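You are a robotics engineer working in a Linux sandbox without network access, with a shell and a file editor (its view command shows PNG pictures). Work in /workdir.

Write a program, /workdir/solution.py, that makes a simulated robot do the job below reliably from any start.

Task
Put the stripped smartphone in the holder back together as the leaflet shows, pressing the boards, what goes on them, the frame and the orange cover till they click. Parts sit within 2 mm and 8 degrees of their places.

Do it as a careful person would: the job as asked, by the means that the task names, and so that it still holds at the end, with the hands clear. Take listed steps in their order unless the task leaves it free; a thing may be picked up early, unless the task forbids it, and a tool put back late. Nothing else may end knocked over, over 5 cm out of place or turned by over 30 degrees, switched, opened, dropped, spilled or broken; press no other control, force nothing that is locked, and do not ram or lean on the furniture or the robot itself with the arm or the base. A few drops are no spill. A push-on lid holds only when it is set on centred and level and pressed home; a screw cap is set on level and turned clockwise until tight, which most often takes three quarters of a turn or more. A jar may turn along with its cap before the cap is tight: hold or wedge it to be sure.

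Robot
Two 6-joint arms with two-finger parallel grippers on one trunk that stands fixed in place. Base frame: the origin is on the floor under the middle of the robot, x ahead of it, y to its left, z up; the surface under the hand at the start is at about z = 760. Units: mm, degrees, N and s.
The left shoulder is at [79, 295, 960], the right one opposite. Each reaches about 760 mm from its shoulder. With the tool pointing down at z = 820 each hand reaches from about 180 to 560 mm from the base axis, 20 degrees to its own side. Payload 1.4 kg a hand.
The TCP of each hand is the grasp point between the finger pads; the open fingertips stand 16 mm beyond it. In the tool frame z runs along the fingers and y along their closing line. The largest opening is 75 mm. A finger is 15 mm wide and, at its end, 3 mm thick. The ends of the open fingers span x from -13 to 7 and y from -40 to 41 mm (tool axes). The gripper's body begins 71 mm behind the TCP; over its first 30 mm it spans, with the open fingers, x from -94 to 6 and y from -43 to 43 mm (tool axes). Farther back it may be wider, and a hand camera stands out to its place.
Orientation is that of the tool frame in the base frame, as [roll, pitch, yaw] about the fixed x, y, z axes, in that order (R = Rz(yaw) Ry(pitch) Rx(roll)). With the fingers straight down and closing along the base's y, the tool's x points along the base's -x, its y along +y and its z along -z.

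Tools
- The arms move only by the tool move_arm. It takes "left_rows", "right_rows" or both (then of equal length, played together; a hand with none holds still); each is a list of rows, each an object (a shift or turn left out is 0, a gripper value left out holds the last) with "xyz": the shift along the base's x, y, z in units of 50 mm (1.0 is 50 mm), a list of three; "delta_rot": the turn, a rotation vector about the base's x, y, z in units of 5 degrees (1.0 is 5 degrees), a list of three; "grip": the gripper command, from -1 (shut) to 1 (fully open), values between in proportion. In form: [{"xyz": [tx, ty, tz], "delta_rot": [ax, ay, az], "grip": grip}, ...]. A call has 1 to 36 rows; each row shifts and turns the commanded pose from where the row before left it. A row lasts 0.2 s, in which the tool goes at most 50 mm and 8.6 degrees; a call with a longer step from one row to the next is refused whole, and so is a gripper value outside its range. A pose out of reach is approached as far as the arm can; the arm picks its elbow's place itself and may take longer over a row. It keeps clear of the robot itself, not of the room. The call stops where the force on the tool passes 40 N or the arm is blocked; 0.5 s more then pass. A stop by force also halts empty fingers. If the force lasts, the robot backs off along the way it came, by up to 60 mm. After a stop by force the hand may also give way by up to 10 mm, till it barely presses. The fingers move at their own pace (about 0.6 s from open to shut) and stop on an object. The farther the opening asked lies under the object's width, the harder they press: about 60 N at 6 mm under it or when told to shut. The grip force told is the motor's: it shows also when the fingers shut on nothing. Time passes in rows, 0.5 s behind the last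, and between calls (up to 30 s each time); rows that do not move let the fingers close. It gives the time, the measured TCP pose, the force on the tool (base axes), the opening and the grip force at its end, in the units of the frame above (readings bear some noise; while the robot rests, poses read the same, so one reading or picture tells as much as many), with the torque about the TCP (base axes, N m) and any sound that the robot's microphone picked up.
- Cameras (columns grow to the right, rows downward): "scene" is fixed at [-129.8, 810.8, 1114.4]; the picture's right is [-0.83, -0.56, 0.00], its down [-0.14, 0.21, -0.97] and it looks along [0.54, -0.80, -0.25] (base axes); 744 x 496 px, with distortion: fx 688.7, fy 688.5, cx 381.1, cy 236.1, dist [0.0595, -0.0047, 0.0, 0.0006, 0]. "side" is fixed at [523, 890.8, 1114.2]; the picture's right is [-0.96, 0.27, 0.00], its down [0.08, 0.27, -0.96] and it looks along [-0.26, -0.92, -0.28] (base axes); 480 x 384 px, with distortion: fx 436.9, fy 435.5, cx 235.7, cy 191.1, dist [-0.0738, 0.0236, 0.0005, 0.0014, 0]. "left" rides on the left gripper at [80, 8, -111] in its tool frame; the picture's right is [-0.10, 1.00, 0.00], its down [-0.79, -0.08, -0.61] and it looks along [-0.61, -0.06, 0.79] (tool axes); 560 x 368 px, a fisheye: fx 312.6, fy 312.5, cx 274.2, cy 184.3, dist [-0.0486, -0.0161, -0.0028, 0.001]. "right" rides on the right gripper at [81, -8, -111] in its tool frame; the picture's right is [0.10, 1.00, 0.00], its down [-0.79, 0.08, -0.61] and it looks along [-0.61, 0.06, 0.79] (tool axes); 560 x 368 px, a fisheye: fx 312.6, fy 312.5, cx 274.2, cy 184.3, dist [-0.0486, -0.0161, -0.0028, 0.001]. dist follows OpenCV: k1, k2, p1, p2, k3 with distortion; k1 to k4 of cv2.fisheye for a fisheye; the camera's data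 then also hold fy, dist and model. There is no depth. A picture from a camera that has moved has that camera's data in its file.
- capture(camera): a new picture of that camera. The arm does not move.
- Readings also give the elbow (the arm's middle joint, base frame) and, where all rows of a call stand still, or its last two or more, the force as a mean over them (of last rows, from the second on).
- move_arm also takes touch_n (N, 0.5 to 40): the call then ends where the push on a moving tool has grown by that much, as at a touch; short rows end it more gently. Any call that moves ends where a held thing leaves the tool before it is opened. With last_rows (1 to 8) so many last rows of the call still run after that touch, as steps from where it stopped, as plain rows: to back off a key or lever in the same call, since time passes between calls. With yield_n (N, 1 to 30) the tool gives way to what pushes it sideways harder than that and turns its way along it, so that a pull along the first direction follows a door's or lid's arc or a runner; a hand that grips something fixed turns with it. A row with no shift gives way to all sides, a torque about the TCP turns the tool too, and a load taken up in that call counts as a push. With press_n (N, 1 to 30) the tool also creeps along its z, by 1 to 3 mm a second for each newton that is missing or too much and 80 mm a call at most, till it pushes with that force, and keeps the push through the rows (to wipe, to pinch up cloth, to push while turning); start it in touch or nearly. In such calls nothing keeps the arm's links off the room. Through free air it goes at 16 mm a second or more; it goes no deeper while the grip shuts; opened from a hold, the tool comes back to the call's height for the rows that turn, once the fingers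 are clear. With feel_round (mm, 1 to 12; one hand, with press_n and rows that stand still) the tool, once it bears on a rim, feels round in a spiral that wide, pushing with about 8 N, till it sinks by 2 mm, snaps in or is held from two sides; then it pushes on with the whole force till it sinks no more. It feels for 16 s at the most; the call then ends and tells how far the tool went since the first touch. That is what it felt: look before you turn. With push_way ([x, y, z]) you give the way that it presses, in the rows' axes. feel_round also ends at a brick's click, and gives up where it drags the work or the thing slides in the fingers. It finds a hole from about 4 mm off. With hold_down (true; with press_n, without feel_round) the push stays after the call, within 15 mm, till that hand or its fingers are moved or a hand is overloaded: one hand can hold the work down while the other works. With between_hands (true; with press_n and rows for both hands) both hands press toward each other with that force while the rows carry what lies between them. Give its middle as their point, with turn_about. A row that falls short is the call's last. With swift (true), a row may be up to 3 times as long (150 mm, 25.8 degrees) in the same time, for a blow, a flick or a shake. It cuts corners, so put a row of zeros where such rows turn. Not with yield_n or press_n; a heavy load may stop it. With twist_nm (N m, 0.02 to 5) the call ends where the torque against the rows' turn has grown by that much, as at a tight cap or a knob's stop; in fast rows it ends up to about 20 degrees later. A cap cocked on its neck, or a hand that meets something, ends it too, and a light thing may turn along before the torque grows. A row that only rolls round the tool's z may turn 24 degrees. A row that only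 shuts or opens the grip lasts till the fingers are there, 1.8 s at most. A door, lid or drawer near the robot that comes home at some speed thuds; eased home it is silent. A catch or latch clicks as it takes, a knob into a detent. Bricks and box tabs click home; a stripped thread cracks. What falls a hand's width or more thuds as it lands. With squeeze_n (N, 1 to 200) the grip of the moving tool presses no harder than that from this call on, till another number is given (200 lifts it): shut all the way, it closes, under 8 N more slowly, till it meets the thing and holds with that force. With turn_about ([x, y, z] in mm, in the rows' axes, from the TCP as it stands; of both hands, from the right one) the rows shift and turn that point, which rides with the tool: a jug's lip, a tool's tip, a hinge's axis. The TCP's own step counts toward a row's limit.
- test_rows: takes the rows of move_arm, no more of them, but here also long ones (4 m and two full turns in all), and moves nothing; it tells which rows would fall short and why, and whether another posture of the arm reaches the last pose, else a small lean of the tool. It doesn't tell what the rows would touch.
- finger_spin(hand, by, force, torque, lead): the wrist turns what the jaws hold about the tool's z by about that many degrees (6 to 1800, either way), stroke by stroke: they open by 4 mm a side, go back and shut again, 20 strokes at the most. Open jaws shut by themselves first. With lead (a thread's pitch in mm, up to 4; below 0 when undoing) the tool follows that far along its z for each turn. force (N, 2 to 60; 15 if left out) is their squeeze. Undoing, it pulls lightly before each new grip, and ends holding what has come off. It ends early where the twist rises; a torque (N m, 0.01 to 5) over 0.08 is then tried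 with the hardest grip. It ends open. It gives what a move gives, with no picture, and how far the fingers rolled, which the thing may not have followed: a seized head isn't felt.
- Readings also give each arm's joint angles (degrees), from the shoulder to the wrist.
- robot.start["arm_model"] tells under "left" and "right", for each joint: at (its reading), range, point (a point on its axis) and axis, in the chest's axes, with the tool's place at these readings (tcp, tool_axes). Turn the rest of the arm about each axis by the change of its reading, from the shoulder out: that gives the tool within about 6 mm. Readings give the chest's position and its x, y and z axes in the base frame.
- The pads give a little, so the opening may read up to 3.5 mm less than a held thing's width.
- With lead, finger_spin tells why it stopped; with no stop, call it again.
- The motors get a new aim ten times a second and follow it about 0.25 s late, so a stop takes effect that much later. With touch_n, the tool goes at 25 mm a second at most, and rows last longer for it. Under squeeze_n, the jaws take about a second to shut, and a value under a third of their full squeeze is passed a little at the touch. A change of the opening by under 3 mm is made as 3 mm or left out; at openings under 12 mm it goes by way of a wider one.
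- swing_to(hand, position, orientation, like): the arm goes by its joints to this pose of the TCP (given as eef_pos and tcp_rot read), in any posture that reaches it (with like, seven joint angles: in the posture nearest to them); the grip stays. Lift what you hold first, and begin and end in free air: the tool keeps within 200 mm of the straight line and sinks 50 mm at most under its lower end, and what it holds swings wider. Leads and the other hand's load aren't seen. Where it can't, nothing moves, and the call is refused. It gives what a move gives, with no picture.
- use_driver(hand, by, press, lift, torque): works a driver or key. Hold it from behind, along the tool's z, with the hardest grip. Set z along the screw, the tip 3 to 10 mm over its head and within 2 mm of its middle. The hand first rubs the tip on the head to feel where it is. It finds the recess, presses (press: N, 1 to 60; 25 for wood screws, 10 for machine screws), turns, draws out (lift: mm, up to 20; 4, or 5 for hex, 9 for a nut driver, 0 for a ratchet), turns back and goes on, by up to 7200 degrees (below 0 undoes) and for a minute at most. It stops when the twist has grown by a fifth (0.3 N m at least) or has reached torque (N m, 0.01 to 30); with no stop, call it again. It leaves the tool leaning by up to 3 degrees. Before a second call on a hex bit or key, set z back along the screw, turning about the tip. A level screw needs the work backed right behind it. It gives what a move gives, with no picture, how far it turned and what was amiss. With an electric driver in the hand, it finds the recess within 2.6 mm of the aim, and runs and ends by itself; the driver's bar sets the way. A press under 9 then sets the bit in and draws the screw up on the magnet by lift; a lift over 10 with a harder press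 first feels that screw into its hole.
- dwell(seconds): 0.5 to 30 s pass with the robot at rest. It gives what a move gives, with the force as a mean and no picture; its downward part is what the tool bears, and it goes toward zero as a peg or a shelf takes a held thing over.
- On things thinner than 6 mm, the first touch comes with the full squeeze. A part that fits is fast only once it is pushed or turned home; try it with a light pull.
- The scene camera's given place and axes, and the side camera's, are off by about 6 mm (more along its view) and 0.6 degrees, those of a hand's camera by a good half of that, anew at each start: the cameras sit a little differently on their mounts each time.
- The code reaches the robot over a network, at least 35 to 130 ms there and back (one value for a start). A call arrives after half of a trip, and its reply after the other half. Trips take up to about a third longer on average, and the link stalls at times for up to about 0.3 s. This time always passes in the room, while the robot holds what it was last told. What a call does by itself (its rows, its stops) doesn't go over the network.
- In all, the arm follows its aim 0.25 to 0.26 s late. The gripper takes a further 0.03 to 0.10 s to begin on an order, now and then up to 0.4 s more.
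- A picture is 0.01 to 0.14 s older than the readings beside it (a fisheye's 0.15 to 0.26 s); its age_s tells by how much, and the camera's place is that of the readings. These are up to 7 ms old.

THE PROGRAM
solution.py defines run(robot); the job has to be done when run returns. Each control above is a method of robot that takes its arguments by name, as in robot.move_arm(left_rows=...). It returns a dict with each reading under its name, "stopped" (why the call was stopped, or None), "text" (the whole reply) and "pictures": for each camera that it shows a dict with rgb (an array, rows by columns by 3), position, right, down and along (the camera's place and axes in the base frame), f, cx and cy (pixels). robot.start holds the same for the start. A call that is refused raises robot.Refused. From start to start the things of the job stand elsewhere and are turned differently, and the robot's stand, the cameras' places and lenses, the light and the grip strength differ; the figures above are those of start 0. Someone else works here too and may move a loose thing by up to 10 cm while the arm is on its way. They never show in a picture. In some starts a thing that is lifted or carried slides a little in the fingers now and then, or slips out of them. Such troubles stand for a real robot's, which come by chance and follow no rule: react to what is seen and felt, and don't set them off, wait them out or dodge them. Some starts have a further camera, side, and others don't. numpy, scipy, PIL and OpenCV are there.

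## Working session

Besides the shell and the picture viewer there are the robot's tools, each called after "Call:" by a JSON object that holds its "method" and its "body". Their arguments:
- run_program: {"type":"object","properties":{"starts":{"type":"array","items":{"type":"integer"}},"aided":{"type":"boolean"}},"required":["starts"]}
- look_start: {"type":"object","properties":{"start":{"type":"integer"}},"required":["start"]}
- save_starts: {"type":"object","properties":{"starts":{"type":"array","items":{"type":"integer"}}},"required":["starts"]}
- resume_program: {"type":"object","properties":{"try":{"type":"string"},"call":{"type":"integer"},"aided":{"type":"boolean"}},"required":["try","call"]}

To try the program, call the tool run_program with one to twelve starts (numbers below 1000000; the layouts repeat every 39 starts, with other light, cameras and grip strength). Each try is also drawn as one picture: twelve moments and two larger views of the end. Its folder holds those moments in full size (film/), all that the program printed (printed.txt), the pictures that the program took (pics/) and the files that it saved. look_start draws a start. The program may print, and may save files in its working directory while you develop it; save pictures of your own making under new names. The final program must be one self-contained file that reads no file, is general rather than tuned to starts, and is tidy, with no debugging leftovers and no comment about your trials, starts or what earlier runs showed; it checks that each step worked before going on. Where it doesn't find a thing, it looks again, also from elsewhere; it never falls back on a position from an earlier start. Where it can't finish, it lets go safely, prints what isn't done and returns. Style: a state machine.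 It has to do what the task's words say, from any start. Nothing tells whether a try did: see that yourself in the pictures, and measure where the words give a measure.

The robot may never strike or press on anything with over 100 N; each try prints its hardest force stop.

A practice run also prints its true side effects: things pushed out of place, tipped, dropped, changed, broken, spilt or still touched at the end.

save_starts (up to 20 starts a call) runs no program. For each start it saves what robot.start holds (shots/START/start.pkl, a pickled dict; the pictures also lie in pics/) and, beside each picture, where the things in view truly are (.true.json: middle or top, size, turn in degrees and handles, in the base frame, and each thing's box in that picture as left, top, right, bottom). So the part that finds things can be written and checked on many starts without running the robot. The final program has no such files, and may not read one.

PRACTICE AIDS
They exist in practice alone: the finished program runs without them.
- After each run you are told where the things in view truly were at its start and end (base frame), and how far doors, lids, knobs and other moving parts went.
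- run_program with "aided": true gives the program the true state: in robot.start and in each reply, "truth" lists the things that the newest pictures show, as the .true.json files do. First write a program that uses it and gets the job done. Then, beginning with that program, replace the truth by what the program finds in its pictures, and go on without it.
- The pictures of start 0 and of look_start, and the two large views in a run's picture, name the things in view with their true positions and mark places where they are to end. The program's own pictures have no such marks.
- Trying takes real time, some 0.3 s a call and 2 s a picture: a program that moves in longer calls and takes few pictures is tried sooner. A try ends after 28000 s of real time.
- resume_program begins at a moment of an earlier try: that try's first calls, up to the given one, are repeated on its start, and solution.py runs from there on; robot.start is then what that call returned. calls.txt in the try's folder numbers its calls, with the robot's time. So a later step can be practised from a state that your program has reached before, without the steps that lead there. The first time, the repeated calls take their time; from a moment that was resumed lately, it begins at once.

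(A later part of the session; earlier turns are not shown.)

```bash
cd /workdir/dev; cat src/40_arm.py src/50_grasp.py
```

```text
# ---------------------------------------------------------------- an arm

class Trouble(Exception):
    """A step that didn't go as planned."""


class Dropped(Trouble):
    """The part has left the fingers."""


class Blocked(Trouble):
    """The hand has met something, or takes its own firm push for that; it has eased off."""


class Chain:
    """An arm's joints as its motors reckon them, in the base frame."""

    def __init__(self, start, name):
        model = start["arm_model"][name]
        chest = pose(np.array(start["chest axes"]).T, start["chest position"])
        self.used = [i for i, (low, high) in enumerate(model["range"]) if high > low]
        self.zero = np.array(model["at"])[self.used] * DEG
        self.limits = np.array(model["range"])[self.used].T * DEG
        self.points = apply(chest, model["point"])[self.used]
        self.axes = unit(np.array(model["axis"]) @ chest[:3, :3].T)[self.used]
        self.tool = chest @ pose(np.array(model["tool_axes"]).T, model["tcp"])
        self.tool[:3, :3] = Rotation.from_matrix(self.tool[:3, :3]).as_matrix()

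    def forward(self, q):
        """The tool's pose and its Jacobian."""
        rotation, place, axes, points = np.eye(3), np.zeros(3), [], []
        for axis, point, angle in zip(self.axes, self.points, q - self.zero):
            axes.append(rotation @ axis)
            points.append(rotation @ point + place)
            rotation = rotation @ spin(axis, angle)
            place = points[-1] - rotation @ point
        tool = pose(rotation, place) @ self.tool
        a, r = np.array(axes).T, (tool[:3, 3] - np.array(points)).T
        return tool, np.array([a[1] * r[2] - a[2] * r[1], a[2] * r[0] - a[0] * r[2], a[0] * r[1] - a[1] * r[0], *a])

    def guess(self, goal):
        """Rough joint angles for a pose; None where the arm is too short for it."""
        upper, fore = np.linalg.norm(np.diff(self.points[1:4], axis=0), axis=1)
        shoulder = self.points[1] - self.points[0]
        x, y, z = apply(goal, WRIST) - self.points[0]
        bearing = math.atan2(y, x)
        pitch = math.atan2(goal[0, 2] * math.cos(bearing) + goal[1, 2] * math.sin(bearing), -goal[2, 2])
        out = math.hypot(x, y) - math.hypot(*shoulder[:2]) - WRIST_LINK * math.sin(pitch)
        up = z - shoulder[2] + WRIST_LINK * math.cos(pitch)
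        span = math.hypot(out, up)
        if span > upper + fore + 2:
            return None
        bend = max(0.25, 2 * math.acos(min(1.0, span / (upper + fore))))
        raised = math.atan2(out, up) - bend / 2
        roll = (math.atan2(-goal[0, 1], goal[1, 1]) - bearing + math.pi) % (2 * math.pi) - math.pi
        return np.array([bearing * self.axes[0, 2], raised, bend + 0.25, math.pi - pitch - raised - bend - 0.25,
                         math.pi / 2, roll * self.axes[5, 2]])

    def solve(self, goal, q, margin=0.0):
        """Joint angles for a pose, sought from q on; None where it is out of reach."""
        weights, last = np.array([1, 1, 1, 200, 200, 200.0]), math.inf
        for count in range(60):
            tool, jacobian = self.forward(q)
            miss = miss_between(tool, goal) * weights
            size = np.linalg.norm(miss)
            if size < 0.01:
                return q
            if count > 8 and size > 0.97 * last:
                break
            a, last = jacobian * weights[:, None], size
            change = np.linalg.solve(a.T @ a + np.eye(6) * (0.1 + 5 * size), a.T @ miss)
            q = np.clip(q + change * min(1, 0.5 / np.abs(change).max()), self.limits[0] + margin, self.limits[1] - margin)
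        return None


class Arm:
    """One arm with its hand and camera. Poses are those of the true hand, in the mat frame.

    A Kalman filter learns from each picture of the bench how the true hand differs from the
    readings: the base's pose, joint offsets, sag, the tool's seat and the joints' passing play.
    """

    BASE, OFFSET, SAG, SEAT, PLAY = slice(0, 6), slice(6, 12), slice(12, 15), slice(15, 21), slice(21, 27)
    PLAY_SPREAD = np.array([0.16, 0.1, 0.12, 0.24, 0.2, 0.2]) * DEG
    KICK = np.array([0.3, 1.2, 0.7, 0.3, 0.3, 0.6]) * DEG       # a passing push of the aim that overcomes friction
    LEAST = np.array([0.03, 0.04, 0.08, 0.08, 0.08, 0.2]) * DEG     # smaller steps aren't worth a kick
    STIFFNESS = np.array([80, 80, 80, 10, 10, 10.0]) * 1000     # N mm a radian

    def __init__(self, robot, name):
        self.robot, self.name = robot, name
        self.side = 1 if name == "left" else -1
        self.chain = Chain(robot.start, name)
        self.gripped = None     # the opening at which the fingers hold a part
        self.clicked = False
        self.read(robot.start)
        self.aim = self.q.copy()
        self.mount = inverse(self.reading) @ View(robot.start["pictures"][name]).camera
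        self.base = np.eye(4)
        self.state = np.zeros(27)
        self.state[[4, 7]] = -0.8 * DEG, 0.65 * DEG
        self.spread = np.diag(np.concatenate([
            [20, 30, 5, 0.5 * DEG, 0.5 * DEG, 3 * DEG], np.array([1, 1, 1.5, 2.5, 2.5, 2.5]) * DEG,
            np.full(3, 0.7 * DEG), [0.5, 0.5, 0.5, 0.25 * DEG, 0.25 * DEG, 0.25 * DEG], self.PLAY_SPREAD]) ** 2)
        self.seen_at = self.q.copy()
        self.kick = self.KICK.copy()
        self.load = np.zeros(6)     # the part of the aim that makes the hand press
        self.rest = self.chain.solve(hand_pose((270, 340 * self.side, 1000), 10 * self.side), self.q)

    # -- where the hand is

    def read(self, reply):
        self.reply = reply
        angles = Rotation.from_euler("xyz", reply[self.name + "_tcp_rot"], degrees=True)
        self.reading = pose(angles.as_matrix(), reply[self.name + "_eef_pos"])
        joints = np.array(reply[self.name + "_joint angles"])[self.chain.used] * DEG
        tool, jacobian = self.chain.forward(joints)
        weights = np.repeat([1 / 0.04, 1 / (0.035 * DEG)], 3)
        slopes = jacobian * weights[:, None]
        self.q = joints + np.linalg.solve(slopes.T @ slopes + np.eye(6) / (0.05 * DEG) ** 2,
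                                          slopes.T @ (weights * miss_between(tool, self.reading)))
        self.force = np.array(reply.get(self.name + "_mean force", reply[self.name + "_force"]))
        self.opening, self.squeeze = reply[self.name + "_width"], reply[self.name + "_grasp_force"]
        heard = str(reply.get("heard"))
        if "snap" in heard or "pop" in heard:
            self.clicked = heard.rfind("snap") > heard.rfind("pop")

    def slack(self, q, state):
        """True joint angles less the read ones."""
        slack = state[self.OFFSET] + state[self.PLAY]
        slack[1:4] += state[self.SAG] * [math.sin(q[1]) + math.sin(q[1] + q[2]) - 1.5,
                                        math.sin(q[1] + q[2]) - 0.8, math.cos(q[1] + q[2] + q[3]) + 0.9]
        return slack

    def hand_at(self, q, state=None):
        state = self.state if state is None else state
        tool = self.chain.forward(q + self.slack(q, state))[0]
        return from_twist(state[self.BASE]) @ self.base @ tool @ from_twist(state[self.SEAT])

    @property
    def hand(self):
        return self.hand_at(self.q)

    @property
    def shoulder(self):
        return apply(self.base, self.chain.points[0])

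    def joints_for(self, hand, near=None, margin=2.0):
        """The readings at which the true hand has this pose, or None."""
        tool = inverse(from_twist(self.state[self.BASE]) @ self.base) @ hand @ inverse(from_twist(self.state[self.SEAT]))
        guess = self.chain.guess(tool)
        q = None if guess is None else self.chain.solve(tool, guess if near is None else near, -4 * DEG)
        if q is None:
            return None
        q = q - self.slack(q, self.state)
        low, high = self.chain.limits
        return q if np.all(q > low + margin * DEG) and np.all(q < high - margin * DEG) else None

    def capture(self):
        """A picture from the hand's camera, with the readings that belong to it."""
        view = View(self.robot.capture(camera=self.name)["pictures"][self.name])
        view.q, view.opening = self.q, self.opening
        return view

    def inside(self, view):
        """A view as one of the hand's own frame, for looking at what the fingers hold."""
        view = copy.copy(view)
        view.camera = self.mount
        view.hide_hand(self.mount, 1)
        return view

    def locate(self, view, edges, cargo=()):
        """Finds the bench in a picture, learns from it, and gives the view its true camera pose."""
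        if self.load.any():     # a hand that presses is bent, and teaches nothing
            known = self.state.copy(), self.spread.copy(), self.seen_at, self.load
            self.load = np.zeros(6)
            self.spread[self.PLAY, self.PLAY] += np.diag((2 * self.PLAY_SPREAD) ** 2)
            self.locate(view, edges, cargo)
            self.state, self.spread, self.seen_at, self.load = known
            return view
        kept = np.ones(27)
        kept[self.PLAY] = 0.9 * np.exp(-np.abs(view.q - self.seen_at) / (1.5 * DEG))
        self.state, self.spread, self.seen_at = self.state * kept, self.spread * np.outer(kept, kept), view.q
        self.spread[self.PLAY, self.PLAY] += np.diag((1 - kept[self.PLAY] ** 2) * self.PLAY_SPREAD ** 2)
        hand = self.hand_at(view.q)
        view.camera = hand @ self.mount
        view.hide_hand(self.mount, 3, cargo)
        slopes = np.array([to_twist(hand @ inverse(self.hand_at(view.q, self.state + nudge))) / 1e-4
                           for nudge in 1e-4 * np.eye(27)]).T
        information = np.linalg.inv(slopes @ self.spread @ slopes.T)
        fit = fit_edges([(view, edges)], np.eye(4), information, (6, 4, 2.5, 1.5))
        if fit.share < 0.5 or np.trace(np.linalg.inv(information)[:3, :3]) > 10 ** 2:
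            tries = [fit_edges([(view, edges)], guess, information, (10, 7, 4, 2.5, 1.5), np.eye(4))
                     for guess in find_bench(view)]
            fit = max([fit] + tries, key=lambda f: f.matched)
        view.fit = fit      # dev
        if fit.matched > 40 and fit.share > 0.3:
            gain = self.spread @ slopes.T @ information
            self.state = self.state + gain @ to_twist(fit.pose)
            self.spread = self.spread - gain @ (np.linalg.inv(information) - np.linalg.inv(fit.information)) @ gain.T
            self.spread = (self.spread + self.spread.T) / 2
            view.camera = inverse(fit.pose) @ view.camera
            left = inverse(self.hand_at(view.q)) @ view.camera @ inverse(self.mount)
            self.state[self.SEAT] = to_twist(from_twist(self.state[self.SEAT]) @ left)
        view.hand = view.camera @ inverse(self.mount)
        return view

    def find_mount(self, views):
        """Learns from the fingers' outlines how the camera truly sits on the hand."""
        for view in views:
            view.camera = np.eye(4)
        sights = [(view, moved(finger_edges(view.opening), inverse(self.mount))) for view in views]
        tries = [fit_edges(sights, shift(x, y), certainty((2, 2, 4), 0.2), (8, 5, 3, 2, 1.5), np.eye(4))
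                 for x in (-3, 0, 3) for y in (-3, 0, 3)]
        fit = max(tries, key=lambda f: f.matched)
        self.mount = self.mount @ inverse(fit.pose)
        return fit

    # -- room

    def clearance(self, hand, opening=FULL_OPENING):
        """How far the hand's body keeps from the bench, the leaflet and the robot's stand."""
        hull = apply(hand, HAND_HULL)
        near_holder = np.all(np.abs(hull[:, :2]) < np.array(HOLDER[:2]) + 30, axis=1)
        gaps = [(hull[:, 2] - np.where(near_holder, 32, 14)).min()]
        hull = np.vstack([hull, apply(hand, finger_corners(opening, 1)), apply(hand, finger_corners(opening, -1))])
        aside = np.maximum(LEAFLET_SPAN[0] - hull[:, 1], hull[:, 1] - LEAFLET_SPAN[1]) - 25
        gaps.append(np.maximum((hull - LEAFLET_FOOT) @ LEAFLET_NORMAL, aside).min())
        hull = apply(inverse(self.base), hull)
        gaps.append(np.maximum(hull[:, 0] - STAND_FRONT, hull[:, 2] - STAND_TOP).min() - 10)
        gaps.append(np.linalg.norm(np.abs(hull[:, :2]) - np.abs(self.chain.points[0, :2]), axis=1).min() - PILLAR)
        return min(gaps)

    def reach(self, hand, opening=FULL_OPENING, near=None):
        """Joint angles for a pose that leaves the hand room, or None."""
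        return self.joints_for(hand, near) if self.clearance(hand, opening) > 3 else None

    def above(self, q):
        """Postures that lead from this one up to the travelling height."""
        hand, postures = self.hand_at(q), []
        inward = unit((self.shoulder - hand[:3, 3]) * [1, 1, 0])
        while hand[2, 3] < TRAVEL_Z - 1:
            rise = min(TRAVEL_Z - hand[2, 3], 25.0)
            for draw in (0, 0.3, 0.7, 1.5):
                higher = shift(*(rise * (UP + draw * inward))) @ hand
                found = self.joints_for(higher, postures[-1] if postures else q, 0.5)
                if found is not None and found[2] > min(q[2], 14 * DEG) - DEG:
                    break
            else:
                break
            hand = higher
            postures.append(found)
        return postures

    def passable(self, start, end):
        ends = [self.hand_at(start), self.hand_at(end)]
        hands = [self.hand_at(start + (end - start) * part) for part in np.linspace(0, 1, 14)[1:-1]]
        return (min(map(self.clearance, hands)) > min(15, *(self.clearance(hand) - 3 for hand in ends))
                and min(hand[2, 3] for hand in hands) > min(TRAVEL_Z, *(hand[2, 3] for hand in ends)) - 8)

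    def route(self, end):
        """Postures that lead to a goal over everything on the bench."""
        out, back = [self.aim] + self.above(self.aim), [end] + self.above(end)
        ways = [[]]
        for part in (0.3, 0.6, 1.0):
            ways.append([q + part * (self.rest - q) * [0, 1, 1, 1, 1, 0] for q in (out[-1], back[-1])])
        for way in ways:
            stops = [out[-1]] + way + [back[-1]]
            if all(self.passable(a, b) for a, b in zip(stops, stops[1:])):
                break
        return out[1:] + way + back[::-1]

    # -- moving

    def rows(self, path):
        tools = [self.chain.forward(q)[0] for q in [self.aim, *path]]
        return [{"xyz": ((b[:3, 3] - a[:3, 3]) / 50).tolist(),
                 "delta_rot": (to_vector(b[:3, :3] @ a[:3, :3].T) / (5 * DEG)).tolist()}
                for a, b in zip(tools, tools[1:])]

    def play(self, path, opening=None, **options):
        """Sends joint angles as rows."""
        rows = self.rows(path)
        if opening is not None:
            rows[0]["grip"] = float(np.clip(2 * opening / FULL_OPENING - 1, -1, 1))
        for chunk in np.array_split(rows, math.ceil(len(rows) / 36)):
            self.read(self.robot.move_arm(**{self.name + "_rows": list(chunk)}, **options))
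            if self.reply["stopped"]:
                self.aim, self.load = self.q.copy(), np.zeros(6)
            if self.gripped and (self.opening < self.gripped - 2.5 or self.squeeze < 8 or "left the tool" in str(self.reply["stopped"])):
                self.aim, self.gripped = self.q.copy(), None
                raise Dropped("the part slipped out of the fingers")
            if self.reply["stopped"]:
                return False
        self.aim = np.array(path[-1])
        return True

    def ramp(self, stops, speed=35.0, start=None):
        """Joint angles from the aim through these postures, in steps that a row can make."""
        path = []
        for start, end in zip([self.aim if start is None else start] + stops, stops):
            knots = [self.chain.forward(start + (end - start) * part)[0] for part in np.linspace(0, 1, 7)]
            steps = np.array([apart(a, b) for a, b in zip(knots, knots[1:])])
            count = max(1, math.ceil(6.3 * (steps / (speed, min(7.5, speed))).max()))
            path += [start + (end - start) * i / count for i in range(1, count + 1)]
        return path

    def travel(self, end, opening=None):
        """Goes to a posture through free air."""
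        if end is None:
            raise Trouble(f"the {self.name} arm doesn't reach that far")
        for _ in range(3):
            path = self.ramp(self.route(end))
            way = np.sign(end - ([self.aim] + path)[max(len(path) - 3, 0)])
            went = self.play(path + [end + 0.7 * way * self.kick, end], opening)
            if went and np.all(np.array(apart(self.hand, self.hand_at(end))) < (14, 3)):
                return
            self.aim = self.q.copy()
        raise Trouble(f"the {self.name} arm can't get to its goal")

    def slopes(self, point, q):
        """How a point of the hand moves, and the hand turns, with each joint."""
        jacobian = np.kron(np.eye(2), self.base[:3, :3]) @ self.chain.forward(q + self.slack(q, self.state))[1]
        jacobian[:3] += np.cross(jacobian[3:].T, self.hand_at(q)[:3, :3] @ point).T
        return jacobian

    def step(self, stops, speed=12.0, opening=None, first=()):
        """Moves through these postures, with a kick that frees the joints from friction."""
        end = stops[-1]
        change = end - ([self.q] + stops)[-2]
        way = np.sign(change) * (np.abs(change) > self.LEAST)
        path = self.ramp([*first, *(q + way * self.kick for q in self.ramp(stops, speed, self.q))])
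        if not self.play(path + [end, end], opening):
            raise Blocked(f"the {self.name} hand met something")

    def line(self, goal, point=TIP):
        """Postures that carry a point of the hand straight to where it is in a pose."""
        start, stops = self.hand @ shift(*point), [self.q]
        miss = miss_between(start, goal @ shift(*point))
        count = math.ceil(max(np.linalg.norm(miss[:3]) / 12, np.linalg.norm(miss[3:]) / (3 * DEG), 0.1))
        for part in np.arange(1, count + 1) / count:
            there = pose(from_vector(part * miss[3:]) @ start[:3, :3], start[:3, 3] + part * miss[:3])
            stops.append(self.joints_for(there @ shift(*-point), stops[-1], 1.0))
            if stops[-1] is None:
                raise Trouble(f"the {self.name} arm doesn't reach that far")
        return stops[1:]

    def glide(self, goal, point=TIP, speed=12.0, opening=None):
        self.aim = self.q.copy()
        self.step(self.line(goal, point), speed, opening)

    def servo(self, goal, mm, degrees=1.0, point=TIP, tries=10):
        """Brings a point of the hand to where it is in a pose near by; tells whether it got within the tolerance."""
        tolerance = np.concatenate([np.broadcast_to(mm, 3), np.broadcast_to(degrees, 3) * DEG])
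        weights = tolerance[:3].min() / tolerance
        for count in range(tries + 1):
            miss = miss_between(self.hand @ shift(*point), goal @ shift(*point))
            self.aim = self.q.copy()
            self.count = count      # dev
            if np.abs(miss / tolerance).max() < 1 + max(count - tries / 2, 0) / tries:
                return True
            if count == tries:
                return False
            if np.linalg.norm(miss[:3]) > 5 or np.linalg.norm(miss[3:]) > 2.5 * DEG:
                self.glide(goal, point)
                continue
            slopes = self.slopes(point, self.q) * weights[:, None]
            reluctance = np.diag(np.array([0.2, 0.3, 1, 0.6, 1, 0.8]) * (1 if count else 0.3) / DEG) ** 2
            change = np.linalg.solve(slopes.T @ slopes + reluctance, slopes.T @ (weights * miss))
            before = self.q
            self.step([self.aim + change * (0.7 if count else 0.9)])
            made, asked = (self.q - before) * np.sign(change), np.abs(change) > 1.5 * self.LEAST
            self.kick *= np.where(asked & (made < 0.2 * np.abs(change)), 1.08, 1)
            self.kick *= np.where(asked & (made > 1.5 * np.abs(change) + self.LEAST), 0.88, 1)
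            self.kick = np.clip(self.kick, 0.6 * self.KICK, 1.7 * self.KICK)

    def land(self, drop, early, point=TIP):
        """Goes straight down onto what lies this far below, or up to so much higher, and stays lightly on it."""
        self.aim, start = self.q.copy(), apply(self.hand, point)[2]
        self.step(self.line(shift(z=-drop - 3.5) @ self.hand, point), 3.0)
        for _ in range(3):
            if start - apply(self.hand, point)[2] < drop - early:       # friction has held the arm up
                self.play([self.aim + self.line(shift(z=-2) @ self.hand, point)[-1] - self.q] * 2)
        self.load = self.aim - self.q

    def bear(self, forces, point=TIP, stops=None):
        """Presses with these forces in turn at a point of the hand, which meanwhile passes through postures."""
        anchor, path = self.aim - self.load - self.q, []
        for force, q in zip(forces, stops or [self.q] * len(forces)):
            self.load = self.slopes(point, q)[:3].T @ force / self.STIFFNESS
            path.append(anchor + q + self.load)
        if not self.play(self.ramp(path) + path[-1:]):
            raise Blocked(f"the {self.name} hand met something")

    def lift(self, rise):
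        """Stops pressing and rises, straight or, where the arm is too short for that, towards the shoulder."""
        self.load = np.zeros(6)
        inward = unit((self.shoulder - self.hand[:3, 3]) * [1, 1, 0])
        goals = [shift(*(rise * (UP + draw * inward))) @ self.hand for draw in (0, 0.3, 0.8)]
        goal = next((goal for goal in goals if self.joints_for(goal, self.q, 1.0) is not None), goals[0])
        self.step(self.line(goal), 8, None, self.ramp([self.q]) + [self.q])

    def grip(self, opening, squeeze):
        self.gripped = None
        self.play([self.aim] * (2 + min(5, int(abs(opening - self.opening) / 3))), opening, squeeze_n=squeeze)

    def park(self):
        if np.abs(self.q - self.rest).max() > 3 * DEG:
            self.travel(self.rest)


# ---------------------------------------------------------------- grasps

def finger_points(opening):
    """Points over the lower ends of both fingers."""
    zs, backs, thicks = np.array(FINGER_SECTIONS)[::-1].T
    rows = []
    for z in TIP_Z - np.array([0, 1.5, 3, 5, 7.5, 10, 14, 18, 23, 29, 36]):
        back, thick = np.interp(z, zs, backs), np.interp(z, zs, thicks)
        rows += itertools.product(np.linspace(back, TIP_HALF, 7), opening / 2 + np.linspace(0, thick, 3), [z])
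    return np.vstack([rows, np.array(rows) * [1, -1, 1]])


def tip_corners(opening):
    return np.array(list(itertools.product((-TIP_HALF, TIP_HALF), np.outer((-1, 1), opening / 2 + np.array([0, TIP_THICK])).flat,
                                           [TIP_Z])))


def gap_to(points, obstacles):
    """The least distance of points from blocks, given as (pose, [low corners, high corners]) pairs."""
    gap = math.inf
    for placed, blocks in obstacles:
        local = apply(inverse(placed), points)[:, None]
        beyond = np.maximum(blocks[:, 0] - local, local - blocks[:, 1])
        gap = min(gap, (np.linalg.norm(np.maximum(beyond, 0), axis=2) + np.minimum(beyond.max(2), 0)).min())
    return gap


@dataclass
class Grasp:
    grip: Grip
    hand: np.ndarray        # in the part's frame
    cost: float
    bearing: float
    lean: float
    laying: tuple = None    # the hand's leans as it lets go of the part, and once the part has settled


def make_grasps(part, grip, bearing, lean, floors):
    """Ways to lay the pads on a grip's faces: the fullest one, and some to either side of it.

    The floors are pairs of an upward direction in the part's frame and the height over the part's
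    lowest point that the fingertips have to keep in it.
    """
    attitude, along = hand_pose((0, 0, 0), bearing, lean), np.eye(3)[1 - grip.axis]
    half = np.array([grip.length / 2, np.ptp(grip.z) / 2])
    middle = np.array([*grip.middle, np.mean(grip.z)])
    basis = np.array([along, UP])
    slides = np.unique(np.round(np.r_[np.arange(-9, 9.1, 1.0), np.linspace(-0.7, 0.7, 5) * half[0]]))
    places = np.array(list(itertools.product(slides, np.arange(-7.5, 7.6, 0.25))))
    origins = middle + places @ basis - TIP_Z * attitude[:3, 2]
    corners = apply(attitude, tip_corners(grip.width))
    kept = np.all([origins @ up + (corners @ up).min() >= (part.corners @ up).min() + height for up, height in floors], 0)
    origins, places = origins[kept], places[kept]
    counts = np.array([math.ceil(2 * half[0]), 7])
    face = (np.indices(counts).reshape(2, -1).T + 0.5) / counts * 2 * half - half
    x, _, z = np.moveaxis((middle + face @ basis - origins[:, None]) @ attitude[:3, :3], 2, 0)
    inside = np.clip(np.minimum.reduce([TIP_Z - z, TIP_HALF - x, 0.75 * (x + TIP_HALF) + 0.66 * (TIP_Z - z)]) / 0.8 + 0.5, 0, 1)
    areas = inside.mean(1) * 4 * half.prod()
    off = np.abs(inside @ face[:, 0]) / (inside.sum(1) + 1e-6)
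    merits = np.sqrt(np.minimum(areas, 45)) - 3 * off / max(half[0], 6) + 0.02 * origins[:, 2]
    merits[areas < 2.3] = -math.inf
    grasps = []
    while len(grasps) < 5 and np.isfinite(merits).any():
        best = merits.argmax()
        grasps.append(Grasp(grip, shift(*origins[best]) @ attitude, grip.cost - merits[best], bearing, lean))
        merits[np.abs(places[:, 0] - places[best, 0]) < max(1.9, 0.3 * half[0])] = -math.inf
    return [grasp for grasp in grasps if grasp.cost < grasps[0].cost + 2.5]


BEARINGS = ((90, -90), (0, 180))      # of a hand that closes along a part's x, or along its y
LEAN_LIMITS = (-33, 40)


@functools.cache
def upright_grasps(part):
    """The grasps with which a part can be set on its seat."""
    return [grasp for grip in part.grips for bearing in BEARINGS[grip.axis] for lean in (-30, -15, 0, 10, 20, 30, 38)
            for grasp in make_grasps(part, grip, bearing, lean, [(UP, grip.floor)])]


def quarter_turns(placed):
    """How many quarter turns a part is from upright."""
    return round(math.acos(np.clip(placed[2, 2], -1, 1)) / (90 * DEG))


@functools.cache
def moving_grasps(part, up):
    """Grasps for laying a part down elsewhere, on the same face or a quarter turn nearer to upright."""
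    grasps = []
    for grip in part.grips:
        floor = 1.0 if part.small else grip.floor
        for bearing in BEARINGS[grip.axis] if abs(up[grip.axis]) < 0.5 else ():
            x, _, z = apply(turn("z", -bearing), up)
            lies = math.atan2(-x, z) / DEG
            face = 90 * round(lies / 90)
            ends = {face, 0} if abs(face) < 180 else {face, face - 90, face + 90}
            for end, lean in itertools.product(ends, (LEAN_LIMITS[0], -15, 0, 15, 30, LEAN_LIMITS[1])):
                settled = lies + lean - end
                laid = float(np.clip(settled, *LEAN_LIMITS))
                if abs(settled - laid) < 22:
                    later_up = (turn("z", bearing) @ turn("y", laid - lies - lean))[:3, 2]
                    found = make_grasps(part, grip, bearing, lies + lean, [(np.array(up), floor), (later_up, floor)])
                    extra = abs(settled - laid) / 8 + (abs(lean) + abs(laid)) / 50
                    grasps += [replace(g, cost=g.cost + extra, laying=(laid, settled)) for g in found[:1 if part.small else 3]]
    return sorted(grasps, key=lambda grasp: grasp.cost)
```

```bash
cd /workdir/dev; cat src/60_plan.py
```

```text
# ---------------------------------------------------------------- what lies where

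def block(x0, x1, y0, y1, z0, z1):
    return np.array([[x0, y0, z0], [x1, y1, z1]], float)


GROUND = np.array([block(*MAT, -20, 0), block(TABLE_EDGE, 600, -900, 900, -40, TABLE_Z)])
HOLDER_BLOCKS = np.array([block(-HOLDER[0], HOLDER[0], -HOLDER[1], HOLDER[1], 0, HOLDER[2]), KNOB_CORNERS[[0, -1]],
                          block(-29.5, 29.5, -70, 70, 0, FLOOR_Z), *[block(*jaw, 0, JAW_Z) for jaw in JAWS]])


class Bench:
    """What is known of the parts' places."""

    def __init__(self):
        self.parts = make_parts()
        self.poses = {}
        self.stands = {}        # where parts were found on their stands
        self.headings = Counter()
        self.seated = []
        self.holder = np.eye(4)

    def seat(self, part):
        return (self.seat(part.on) if part.on else self.holder) @ part.seat

    def note(self, part, placed):
        if part.on_stand:       # it is laid out the way round in which it goes in, which may not show
            last = self.headings[part]
            placed = min((placed @ symmetry for symmetry in part.turns()), key=lambda p: abs(heading(turn("z", -last) @ p)))
            self.headings[part] = heading(placed)
        if on_stand(part, placed):
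            self.stands[part] = placed
        self.poses[part] = placed

    def obstacles(self, without, near):
        """The things about a place that the fingers may meet."""
        things = [(np.eye(4), GROUND), (self.holder, HOLDER_BLOCKS)]
        things += [(placed, part.stand[None]) for part, placed in self.stands.items()]
        things += [(placed, part.blocks) for part, placed in self.poses.items() if part is not without]
        reach = 75 + without.radius / 2
        return things[:2] + [(placed, blocks) for placed, blocks in things[2:]
                             if np.linalg.norm(placed[:2, 3] - near[:2]) < np.abs(blocks[..., :2]).max() + reach]


# ---------------------------------------------------------------- planning

CORNERS = np.array([(1, 1), (1, -1), (-1, 1), (-1, -1)], float)
HOVER = 22.0


def shortfall(part):
    """How far within its seat's corner a part's low corner is set down."""
    return {Guide.POCKET: np.minimum(2.6, 0.52 * part.half), Guide.LID: np.full(2, -1.9), Guide.NOTHING: np.zeros(2)}[part.guide]


def entry(part, way):
    """A part's pose over its seat, tipped so that one corner dips in a little way off its own corner of the seat."""
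    if part.guide is Guide.POCKET:
        tilt = np.clip(1.1 / (2 * part.half - shortfall(part)), np.minimum(2.6 * DEG, 1.6 / part.half), 8 * DEG)
    else:
        tilt = np.array([4.0, 0.9]) * DEG * (part.guide is Guide.LID)
    corner = way * part.half
    tipped = pose(from_vector(np.array([-way[1] * tilt[1], way[0] * tilt[0], 0])))
    return shift(*(corner - way * shortfall(part))) @ tipped @ shift(*-corner)


def strain(q):
    """How badly a posture suits fine work."""
    return math.inf if q is None or q[2] < 16 * DEG else (max(0, 60 - q[2] / DEG) / 16) ** 2


@dataclass
class Hold:
    """An arm's way to hold a part."""
    arm: Arm
    grasp: Grasp
    cost: float
    ways: list = None       # the corners by which it can then go into its seat, best first
    turned: np.ndarray = None       # the pose of the part as it is to be picked
    opening: float = 0.0
    laid: np.ndarray = None     # the part's pose where it is let go, if it is not to go to its seat
    settled: np.ndarray = None      # and after that

    @property
    def kind(self):
        return self.arm.name, self.grasp.grip.axis, self.grasp.bearing, round(self.grasp.lean / 10)


class Planner:
    """Chooses how to get one part to its seat, if need be by way of other places on the mat."""

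    def __init__(self, bench, arms, part):
        self.bench, self.arms, self.part = bench, arms, part
        self.failures = Counter()
        self.holds = self.seat_holds()

    def seat_holds(self):
        """The holds with which the part can be put into its seat, best first."""
        part, goal, holds = self.part, self.bench.seat(self.part), []
        things = self.bench.obstacles(part, goal[:3, 3])[2:] if part.guide is not Guide.LID else []
        for grasp, arm in itertools.product(upright_grasps(part), self.arms):
            width = grasp.grip.width
            q = arm.reach(goal @ grasp.hand, width + 4)
            if strain(q) == math.inf or arm.reach(shift(z=part.rim + 10) @ goal @ grasp.hand, width + 4, q) is None:
                continue
            room = gap_to(apply(goal @ grasp.hand, finger_points(width + 3)), things)
            ways = []
            for way in CORNERS:
                tipped = shift(z=0.8) @ goal @ entry(part, way)
                cost = strain(arm.reach(shift(z=part.rim + 3) @ tipped @ grasp.hand, width, q))
                if cost < math.inf:
                    gap = min(gap_to(apply(tipped @ grasp.hand, finger_points(width)), things),
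                              gap_to(apply(tipped, part.skirt), things) + 0.7)
                    ways.append((cost + 2 * max(0, 1.5 - gap), len(ways), way))
            ways = sorted(ways)[:2] + [w for w in sorted(ways)[2:] if w[0] < min(ways)[0] + 2]
            if ways and room > -1:
                cost = grasp.cost + abs(grasp.lean) / 25 + strain(q) / 2 + np.mean([w[0] for w in ways[:2]])
                holds.append(Hold(arm, grasp, cost + 2 * max(0, 1 - room) + 2 * (len(ways) < 2), [w[2] for w in ways]))
        return sorted(holds, key=lambda hold: hold.cost)

    def blame(self, hold):
        """Makes a hold that has failed, and those like it, dearer."""
        self.failures[hold.kind] += 1
        self.holds = sorted((replace(h, cost=h.cost + 1.5 * (h.kind == hold.kind)) for h in self.holds), key=lambda h: h.cost)

    def pick_cost(self, hold, placed, things=None):
        """What it costs to take the part as it lies with a hold, and how wide to open for it."""
        hand, width = placed @ hold.grasp.hand, hold.grasp.grip.width
        q = hold.arm.reach(hand, width + 10)
        if strain(q) == math.inf or hold.arm.reach(shift(z=HOVER) @ hand, width + 10, q) is None:
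            return math.inf, 0
        things, best = things or self.bench.obstacles(self.part, placed[:3, 3]), (math.inf, 0)
        for spare in (10, 7, 4):
            opening = min(width + spare, FULL_OPENING)
            gap = gap_to(apply(hand, finger_points(opening)), things)
            best = min(best, (math.inf if gap < 0.2 else strain(q) + (10 - spare) / 4 + 1.5 * max(0, 1.4 - gap), opening))
            if gap > 1.4:
                break
        return best

    def picks(self, holds, placed, margin=0.0):
        """Those of these sorted holds that take the part as it lies, best first, down to a margin behind the best."""
        things, picks, least = self.bench.obstacles(self.part, placed[:3, 3]), [], math.inf
        for hold in holds:
            if hold.cost > least + margin:
                break
            for symmetry in [np.eye(4)] if self.part.on_stand or hold.grasp.laying else self.part.turns():
                cost, opening = self.pick_cost(hold, placed @ symmetry, things)
                if cost < math.inf:
                    picks.append(replace(hold, cost=hold.cost + cost, turned=placed @ symmetry, opening=opening))
                    least = min(least, picks[-1].cost)
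        return sorted(picks, key=lambda pick: pick.cost)

    def moves(self, placed):
        """Holds for laying the part down elsewhere, each with the quarter turns that it leaves to do."""
        moves = []
        for grasp, arm in itertools.product(moving_grasps(self.part, tuple(np.round(placed[2, :3], 2))), self.arms):
            hold = Hold(arm, grasp, grasp.cost)
            left = quarter_turns(hand_pose((0, 0, 0), 0, grasp.laying[1]) @ inverse(grasp.hand))
            moves.append((replace(hold, cost=hold.cost + 1.5 * self.failures[hold.kind]), left))
        return sorted(moves, key=lambda move: move[0].cost)

    def prospect(self, placed):
        """What it costs to go on from a pose."""
        turns = quarter_turns(placed)
        holds = [hold for hold, left in self.moves(placed) if left < turns] if turns else self.holds[:16]
        picks = self.picks(holds, placed)
        return 20 * turns + (picks[0].cost if picks else 16)

    def free_places(self):
        """Handy places on the mat with room for the part: for either arm, and for both."""
        part, places = self.part, []
        grid = np.array(list(itertools.product(range(-170, 60, 20), range(-300, 301, 20), [3])), float)
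        room = np.array([min(over_mat(at) + 6, gap_to(at[None], self.bench.obstacles(part, at)[1:])) for at in grid])
        cramped = np.where(room < min(part.half) + 12, math.inf, np.maximum(0, part.radius + 22 - room) * (4 if part.small else 2))
        spans = [np.abs(np.linalg.norm((grid - arm.shoulder)[:, :2], axis=1) - 380) for arm in self.arms]
        for costs in (np.max(spans, axis=0), *spans):
            costs = costs + cramped + 0.1 * np.abs(grid[:, 1])
            for _ in range(2):
                for place in places:
                    costs[np.linalg.norm(grid - place, axis=1) < 45] = math.inf
                if costs.min() < math.inf:
                    places.append(grid[costs.argmin()])
        return places

    def lay_down(self, picks):
        """The best of these holds and places for laying the part down, or None."""
        part, best, prospects = self.part, None, {}
        for index, place in enumerate(self.free_places()):
            things = self.bench.obstacles(part, place)
            for pick, bearing in itertools.product(picks, range(0, 360, 30)):
                laid, settled = (resting(part, hand_pose((0, 0, 0), bearing, lean) @ inverse(pick.grasp.hand), place, 0.0)
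                                 for lean in pick.grasp.laying or [pick.grasp.lean] * 2)
                key = index, tuple(np.round(settled[:3, :3], 1).flat)
                if best and pick.cost + prospects.get(key, -8) > best.cost:
                    continue
                outline = apply(settled, part.skirt[::3])
                if over_mat(outline).min() < 2 or gap_to(outline, things[1:]) < 5:
                    continue
                cost, opening = self.pick_cost(pick, laid, things)
                if cost < math.inf:
                    if key not in prospects:
                        prospects[key] = self.prospect(settled)
                    cost += pick.cost + prospects[key]
                    if not best or cost < best.cost:
                        best = replace(pick, cost=cost, laid=laid, settled=settled)
        return best

    def next_move(self, aside=False):
        """How to pick the part where it lies, and where to take it; None if there is no way."""
        placed = self.bench.poses[self.part]
        level = placed[2, 2] > math.cos((7 if self.part.small else 10) * DEG)
        direct = self.picks(self.holds, placed)[:1] if level and not aside else []
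        if direct and direct[0].cost < self.holds[0].cost + 3.5:
            return direct[0]
        moves, picks = self.moves(placed), []
        for turns in range(3):
            found = self.picks([hold for hold, left in moves if left == turns], placed, 4)
            picks += list({pick.kind: pick for pick in found[::-1]}.values())[::-1][:6]
        staged = self.lay_down(picks)
        if direct and (not staged or direct[0].cost < staged.cost + 7):
            return direct[0]
        return staged

    def press_pose(self, placed):
        """The arm, and the pose of its hand, for pressing the part with the fingertips."""
        part, options = self.part, []
        things = self.bench.obstacles(part, placed[:3, 3])[2:] if part.guide is not Guide.LID else []
        top = max(s.z[1] for s in part.shapes if s.solid and s.covers(np.array([part.press_at + [0, part.press_opening / 2]]), 1)[0])
        for arm, bearing, lean in itertools.product(self.arms, (0, 180) if part.press_opening else range(0, 360, 30),
                                                    (-15, 0, 10, 20, 30, 38)):
            point = TIP + [np.sign(lean) * TIP_HALF, 0, 0]
            hand = placed @ hand_pose((*part.press_at, top), bearing, lean) @ shift(*-point)
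            q = arm.reach(shift(z=8) @ hand, part.press_opening)
            if strain(q) < math.inf:
                gap = gap_to(apply(hand, finger_points(part.press_opening)), things)
                cost = strain(q) + abs(lean) / 25 + 2 * max(0, 1.5 - gap) + np.ptp(q - arm.q) / 4
                options.append((cost, len(options), arm, hand, point))
        if not options:
            raise Trouble("no hand reaches the part to press it")
        return min(options)[2:]


def viewpoints(arms, point, height):
    """Postures from which a hand's camera sees a point well, each with its cost and the way to the camera."""
    found = []
    for arm, swing, lean in itertools.product(arms, (0, -35, 35, -70, 70, -100, 100), (-20, 0, 15, 30, 40)):
        out = point - arm.shoulder
        hand = hand_pose(point, math.atan2(out[1], out[0]) / DEG + swing, lean) @ shift(-10, 0, -48)
        hand = shift(z=max(0, height + 14 - apply(hand, tip_corners(FULL_OPENING))[:, 2].min())) @ hand
        q = arm.reach(hand)
        if strain(q) < math.inf:
            sight = unit(apply(hand, arm.mount[:3, 3]) - point)
            found.append((strain(q) / 8 + np.abs(q - arm.q).max() / 2 + 4 * max(0, 0.7 - sight[2]), arm, q, sight))
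    return found
```

```bash
cd /workdir/dev; sed -n 1,270p src/70_job.py
```

```text
# ---------------------------------------------------------------- the job

class State(enum.Enum):
    CALIBRATE, SURVEY, NEXT, EXAMINE, PLAN, PICK, LAY_DOWN, INSERT, CHECK, RUB, PRESS, RECOVER, FINISH, DONE = range(14)


SQUEEZE = 45
NUDGES = np.array([(0, 0, 0), (2, 0, 0), (-2, 0, 0), (0, 2, 0), (0, -2, 0), (2, 2, 0), (2, -2, 0), (-2, 2, 0), (-2, -2, 0)], float)
DRAG_LOAD = 4.0
MOST_SETBACKS = 12
SURVEY_STOPS = (((-90, 0, 0, 0), (-70, 110, 0, -10), (-70, 250, 15, -10), (-150, 260, 0, -15), (-150, 100, -20, -15),
                 (-40, 30, -30, 20)),
                ((-150, 20, 20, -10), (-20, 80, -45, 0), (10, 190, -20, 5), (-20, 310, 20, 0), (-130, 330, 30, -10),
                 (-160, 180, 0, -20)))      # the left hand's x, y, bearing and lean


class Job:
    """The state machine: each state is a method that returns the next one."""

    def __init__(self, robot):
        self.robot, self.bench = robot, Bench()
        self.arms = [Arm(robot, name) for name in ("left", "right")]
        self.planners, self.setbacks = {}, Counter()
        self.part = self.hold = None
        self.held = None        # the part's pose in the hand
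        self.doubtful = set()       # the parts whose lie has to be seen from near by
        self.touches = []       # what the fingertips have done to the part since it was set down
        self.lost_at = None     # where to look first for a part whose place is unknown
        self.shunned = []       # parts with places where they only seemed to be
        self.surveys = 0
        self.views = []

    def run(self):
        state = State.CALIBRATE
        while state is not State.DONE:
            log(f"== {state.name} {self.part and self.part.name} t {self.robot.t} cpu {time.process_time():.0f}")  # dev
            try:
                state = getattr(self, state.name.lower())()
            except (Trouble, self.robot.Refused) as trouble:
                log("TROUBLE", trouble, self.arm.reply["stopped"])  # dev
                state = self.setback(State.RECOVER) if state is not State.FINISH else State.DONE
        left = [part.name for part in self.bench.parts if part not in self.bench.seated]
        print("Not done: " + ", ".join(left) if left else "The phone is assembled.")

    def setback(self, then):
        self.setbacks[self.part] += 1
        return then if self.setbacks[self.part] <= MOST_SETBACKS else State.FINISH

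    @property
    def planner(self):
        if self.part not in self.planners:
            self.planners[self.part] = Planner(self.bench, self.arms, self.part)
        return self.planners[self.part]

    @property
    def due(self):
        return next((part for part in self.bench.parts if part not in self.bench.seated), None)

    # -- looking

    def use(self, arm):
        if arm is not self.arm:
            self.arm.park()
        self.arm = arm
        return arm

    def look(self):
        cargo = [apply(self.held, self.part.corners)] if self.arm.gripped else []
        view = self.arm.locate(self.arm.capture(), BENCH_EDGES, cargo)
        keep(view, self)  # dev
        return view

    def look_round(self, point, views, count):
        """Adds pictures of a point from other sides till there are so many."""
        def cost(option):
            effort, arm, _, sight = option
            nearest = max((sight @ unit(view.eye - point) for view in views), default=0)
            return effort + 3 * (arm is not self.arm) + 0.15 * max(0, 38 - math.acos(min(nearest, 1)) / DEG)

        while len(views) < count:
            options = viewpoints(self.arms, point, 31 if over_holder(point, 45) else 14)
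            if not options:
                raise Trouble("there is nowhere to look from")
            _, arm, q, _ = min(options, key=cost)
            self.use(arm).travel(q, FULL_OPENING)
            views = views + [self.look()]
        return views

    def others(self, parts):
        """The outlines of the holder and of all but these parts."""
        stands = [apply(placed, part.stand_corners) for part, placed in self.bench.stands.items() if part not in parts]
        return [HOLDER_CORNERS, KNOB_CORNERS, *stands, *(silhouette(part, placed) for part, placed in self.bench.poses.items()
                                                         if part not in parts)]

    def spot(self, views, expected, reach):
        """The part's pose, if it lies as expected and within reach of there."""
        part, middle = self.part, apply(expected, self.part.middle)
        if over_holder(middle):
            nudges = [(x, y, 0) for x, y in itertools.product((-2, 0, 2), repeat=2)]
            fit = best_fit(views, part, expected, certainty((2, 2, 0.4), (2, 2, 5)), nudges)
            log("  spot on holder", fit.share, fit.resemblance, tw(inverse(expected) @ fit.pose))  # dev
            return fit.pose if fit.share > 0.3 else None
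        sights, swing = best_sights(sights_of(views, self.others([part])), part, middle), min(6, 80 / part.radius)
        find = sights and search(sights, part, middle, reach, swing * np.arange(-4, 5, 2), swing, expected,
                                 apply(expected, part.corners)[:, 2].min())
        log("  spot", find and find.score, find and tw(inverse(expected) @ find.pose))  # dev
        return fit_lying(views, part, find.pose) if find and find.score > 0.1 else None

    def fit_held(self, views, slide, rise):
        """Refines the part's pose in the fingers, where it may have slid and risen by about so much."""
        closing, up = self.held[1, :3], (self.arm.hand @ self.held)[2, :3]
        along = unit(np.cross(closing, up))
        axes = np.array([along, closing, np.cross(along, closing)])
        to_axes = np.kron(np.eye(2), axes)
        information = to_axes.T @ certainty((slide, 0.3, rise), (0.6, 1.5, 0.8)) @ to_axes
        nudges = np.outer((0, 1.3, -1.3, 2.6, -2.6), axes[2]) if rise > 0.5 else np.zeros((1, 3))
        fit = best_fit([self.arm.inside(view) for view in views], self.part, self.held, information, nudges)
        log(f"  held share {fit.share:.2f} like {fit.resemblance:.2f}", tw(inverse(self.held) @ fit.pose))  # dev
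        self.held = fit.pose
        views[-1].part = views[-1].hand @ self.held  # dev
        return fit

    def settle_held(self, view, point, low, high):
        """Moves the held part along the line of sight, on which a picture says least, till a point of it is between two heights."""
        there = apply(view.hand @ self.held, point)
        sight = unit(there - view.eye)
        change = np.clip(there[2], low, high) - there[2]
        self.held = inverse(view.hand) @ shift(*(sight * np.clip(change / sight[2], -3, 3))) @ view.hand @ self.held
        if change: log("  settled", change)  # dev

    def tour(self, arm, stops):
        """Pictures over an arm's side of the bench, with the fingers at several openings."""
        views = []
        for x, y, bearing, lean in stops:
            postures = (arm.reach(hand_pose((x, y * arm.side, 100), bearing * arm.side, lean + more)) for more in (0, 10, 20, 30))
            q = next((q for q in postures if q is not None), None)
            if q is not None:
                self.use(arm).travel(q, (70, 20, 45)[len(views) % 3])
                views.append(arm.capture())
        return views

    # -- states: finding things

    def calibrate(self):
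        """Finds the mat, and learns how each hand and its camera truly stand."""
        pictures = self.robot.start["pictures"]
        if self.setbacks[None]:
            pictures = {name: self.robot.capture(camera=name)["pictures"][name] for name in pictures}
        mat = find_mat([View(picture) for picture in pictures.values()])
        if mat is None:
            for arm in self.arms:
                arm.play(arm.ramp([arm.aim + (arm.rest - arm.aim) / 3]))
            return self.setback(State.CALIBRATE)
        for arm in self.arms[::-1]:
            arm.base = inverse(mat)
            arm.park()
        for arm in self.arms:
            views = self.tour(arm, SURVEY_STOPS[0])
            arm.find_mount(views)
            self.views += [arm.locate(view, BENCH_EDGES) for view in views]
        for view in self.views: keep(view, self)  # dev
        return State.SURVEY

    def survey(self):
        """Looks for all loose parts over the whole bench."""
        bench = self.bench
        if self.surveys:
            self.views = [arm.locate(view, BENCH_EDGES) for arm in sorted(self.arms, key=lambda arm: arm is not self.arm)
                          for view in self.tour(arm, SURVEY_STOPS[self.surveys % 2])]
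            for view in self.views: keep(view, self)  # dev
        self.surveys += 1
        loose = [part for part in bench.parts if part not in bench.seated]
        found = take_stock(self.views, loose, self.others(loose), self.shunned, -0.4)
        for part, find in found.items():
            log(f"  found {part.name} {find.score:.2f} {find.level}", tw(find.pose))  # dev
            bench.note(part, find.pose)
        self.doubtful = {part for part, find in found.items() if find.score < 0.45 or find.pose[2, 2] < math.cos(1.5 * DEG)}
        return State.NEXT

    def next(self):
        self.part = self.due
        if self.part is None:
            return State.FINISH
        return State.PLAN if self.part in self.bench.poses else self.setback(State.SURVEY)

    def examine(self):
        """Looks at the part from near by, or for it round where it was last."""
        part, bench = self.part, self.bench
        point = apply(bench.poses[part], part.middle) if part in bench.poses else self.lost_at
        views = self.look_round(point, [], 3)
        find = take_stock(views, [part], self.others([part]), [], 0.25 - 0.05 * self.setbacks[part]).get(part)
        bench.poses.pop(part, None)
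        if not find or np.linalg.norm(apply(find.pose, part.middle) - point) > 15:
            self.shunned.append((part, point[:2]))
            log("  not here", point, find and (find.score, tw(find.pose)))  # dev
            if find and find.score > 0.45:
                bench.note(part, find.pose)
                self.doubtful.add(part)
            return self.setback(State.NEXT)
        bench.note(part, fit_lying(views, part, find.pose))
        self.doubtful.discard(part)
        log(f"  examined {find.score:.2f} {find.level}", tw(bench.poses[part]))  # dev
        for view in views: view.part = bench.poses[part]  # dev
        return State.PLAN

    def plan(self):
        """Chooses the next move of the part or, if it is hemmed in, of a neighbour."""
        part, bench = self.part, self.bench
        placed = bench.poses[part]
        if part in self.doubtful:
            return State.EXAMINE
        self.hold = self.planner.next_move(aside=part is not self.due)
        if self.hold:
            log("  hold", self.hold.kind, round(self.hold.cost, 1), self.hold.grasp.grip.middle, self.hold.settled is not None and tw(self.hold.settled))  # dev
            return State.PICK
        gaps = {other: gap_to(apply(placed, part.skirt), [(there, other.blocks)]) + 5 * self.setbacks[other]
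                for other, there in bench.poses.items() if other is not part and other not in bench.seated}
        if part is self.due and min(gaps.values(), default=math.inf) < 20:
            self.setbacks[part] += 1
            self.part = min(gaps, key=gaps.get)
            return self.setback(State.PLAN)
        return self.setback(State.EXAMINE if part is self.due else State.NEXT)

    # -- states: moving things

    def pick(self):
        part, hold = self.part, self.hold
        arm, grasp, placed = self.use(hold.arm), hold.grasp, hold.turned
        arm.travel(arm.joints_for(shift(z=HOVER) @ placed @ grasp.hand), hold.opening)
        views = [self.look()]
        placed = self.spot(views, placed, 8)
        if placed is None:
            return self.setback(State.EXAMINE)
        self.bench.poses[part] = placed
        if self.planner.pick_cost(hold, placed)[0] == math.inf:
            return self.setback(State.PLAN)
        top = apply(placed, part.corners)[:, 2].max()
        rise = top + 2.5 - apply(placed @ grasp.hand, tip_corners(hold.opening))[:, 2].min()
        arm.servo(shift(z=rise) @ placed @ grasp.hand, (1.5, 1.5, 2), 1.5)
        placed = self.refine(placed)
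        for attempt in range(4):
            arm.servo(shift(z=0.15 * attempt) @ placed @ grasp.hand, (1.2, 1.2, 0.45), 1.2)
            placed = self.bench.poses[part] = self.refine(placed)
            log("  at grasp", arm.count, tw(inverse(placed @ grasp.hand) @ arm.hand), arm.q / DEG)  # dev
            if not self.shut_on(placed):
                self.planner.blame(hold)
                return self.setback(State.RECOVER)
            standing_out = apply(inverse(self.held), tip_corners(grasp.grip.width))[:, 2].min()
            log("  shut", arm.opening - grasp.grip.width, "out", standing_out, grasp.grip.floor)  # dev
            if hold.laid is not None or standing_out > grasp.grip.floor - 1.2 - 0.15 * attempt or attempt == 3:
                break
            placed = shift(*(arm.hand @ self.held)[:2, 3] - placed[:2, 3]) @ placed
            arm.grip(hold.opening, 10)     # it has ridden up between the fingers
        del self.bench.poses[part]
        arm.lift(HOVER)
        return State.INSERT if hold.laid is None else State.LAY_DOWN

    def refine(self, placed):
        """The part's pose from a new picture, given one that is nearly right."""
        view = self.look()
        fit = best_fit([view], self.part, placed, lying(placed, 0.03, 0.05 if lies_flat(placed) else 2), 0.6 * NUDGES[:5])
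        log(f"  near share {fit.share:.2f} like {fit.resemblance:.2f}", tw(inverse(placed) @ fit.pose))  # dev
        view.part = fit.pose  # dev
        return fit.pose

    def shut_on(self, placed):
        """Shuts the fingers on the part and sees how it sits in them; tells whether they hold it."""
```

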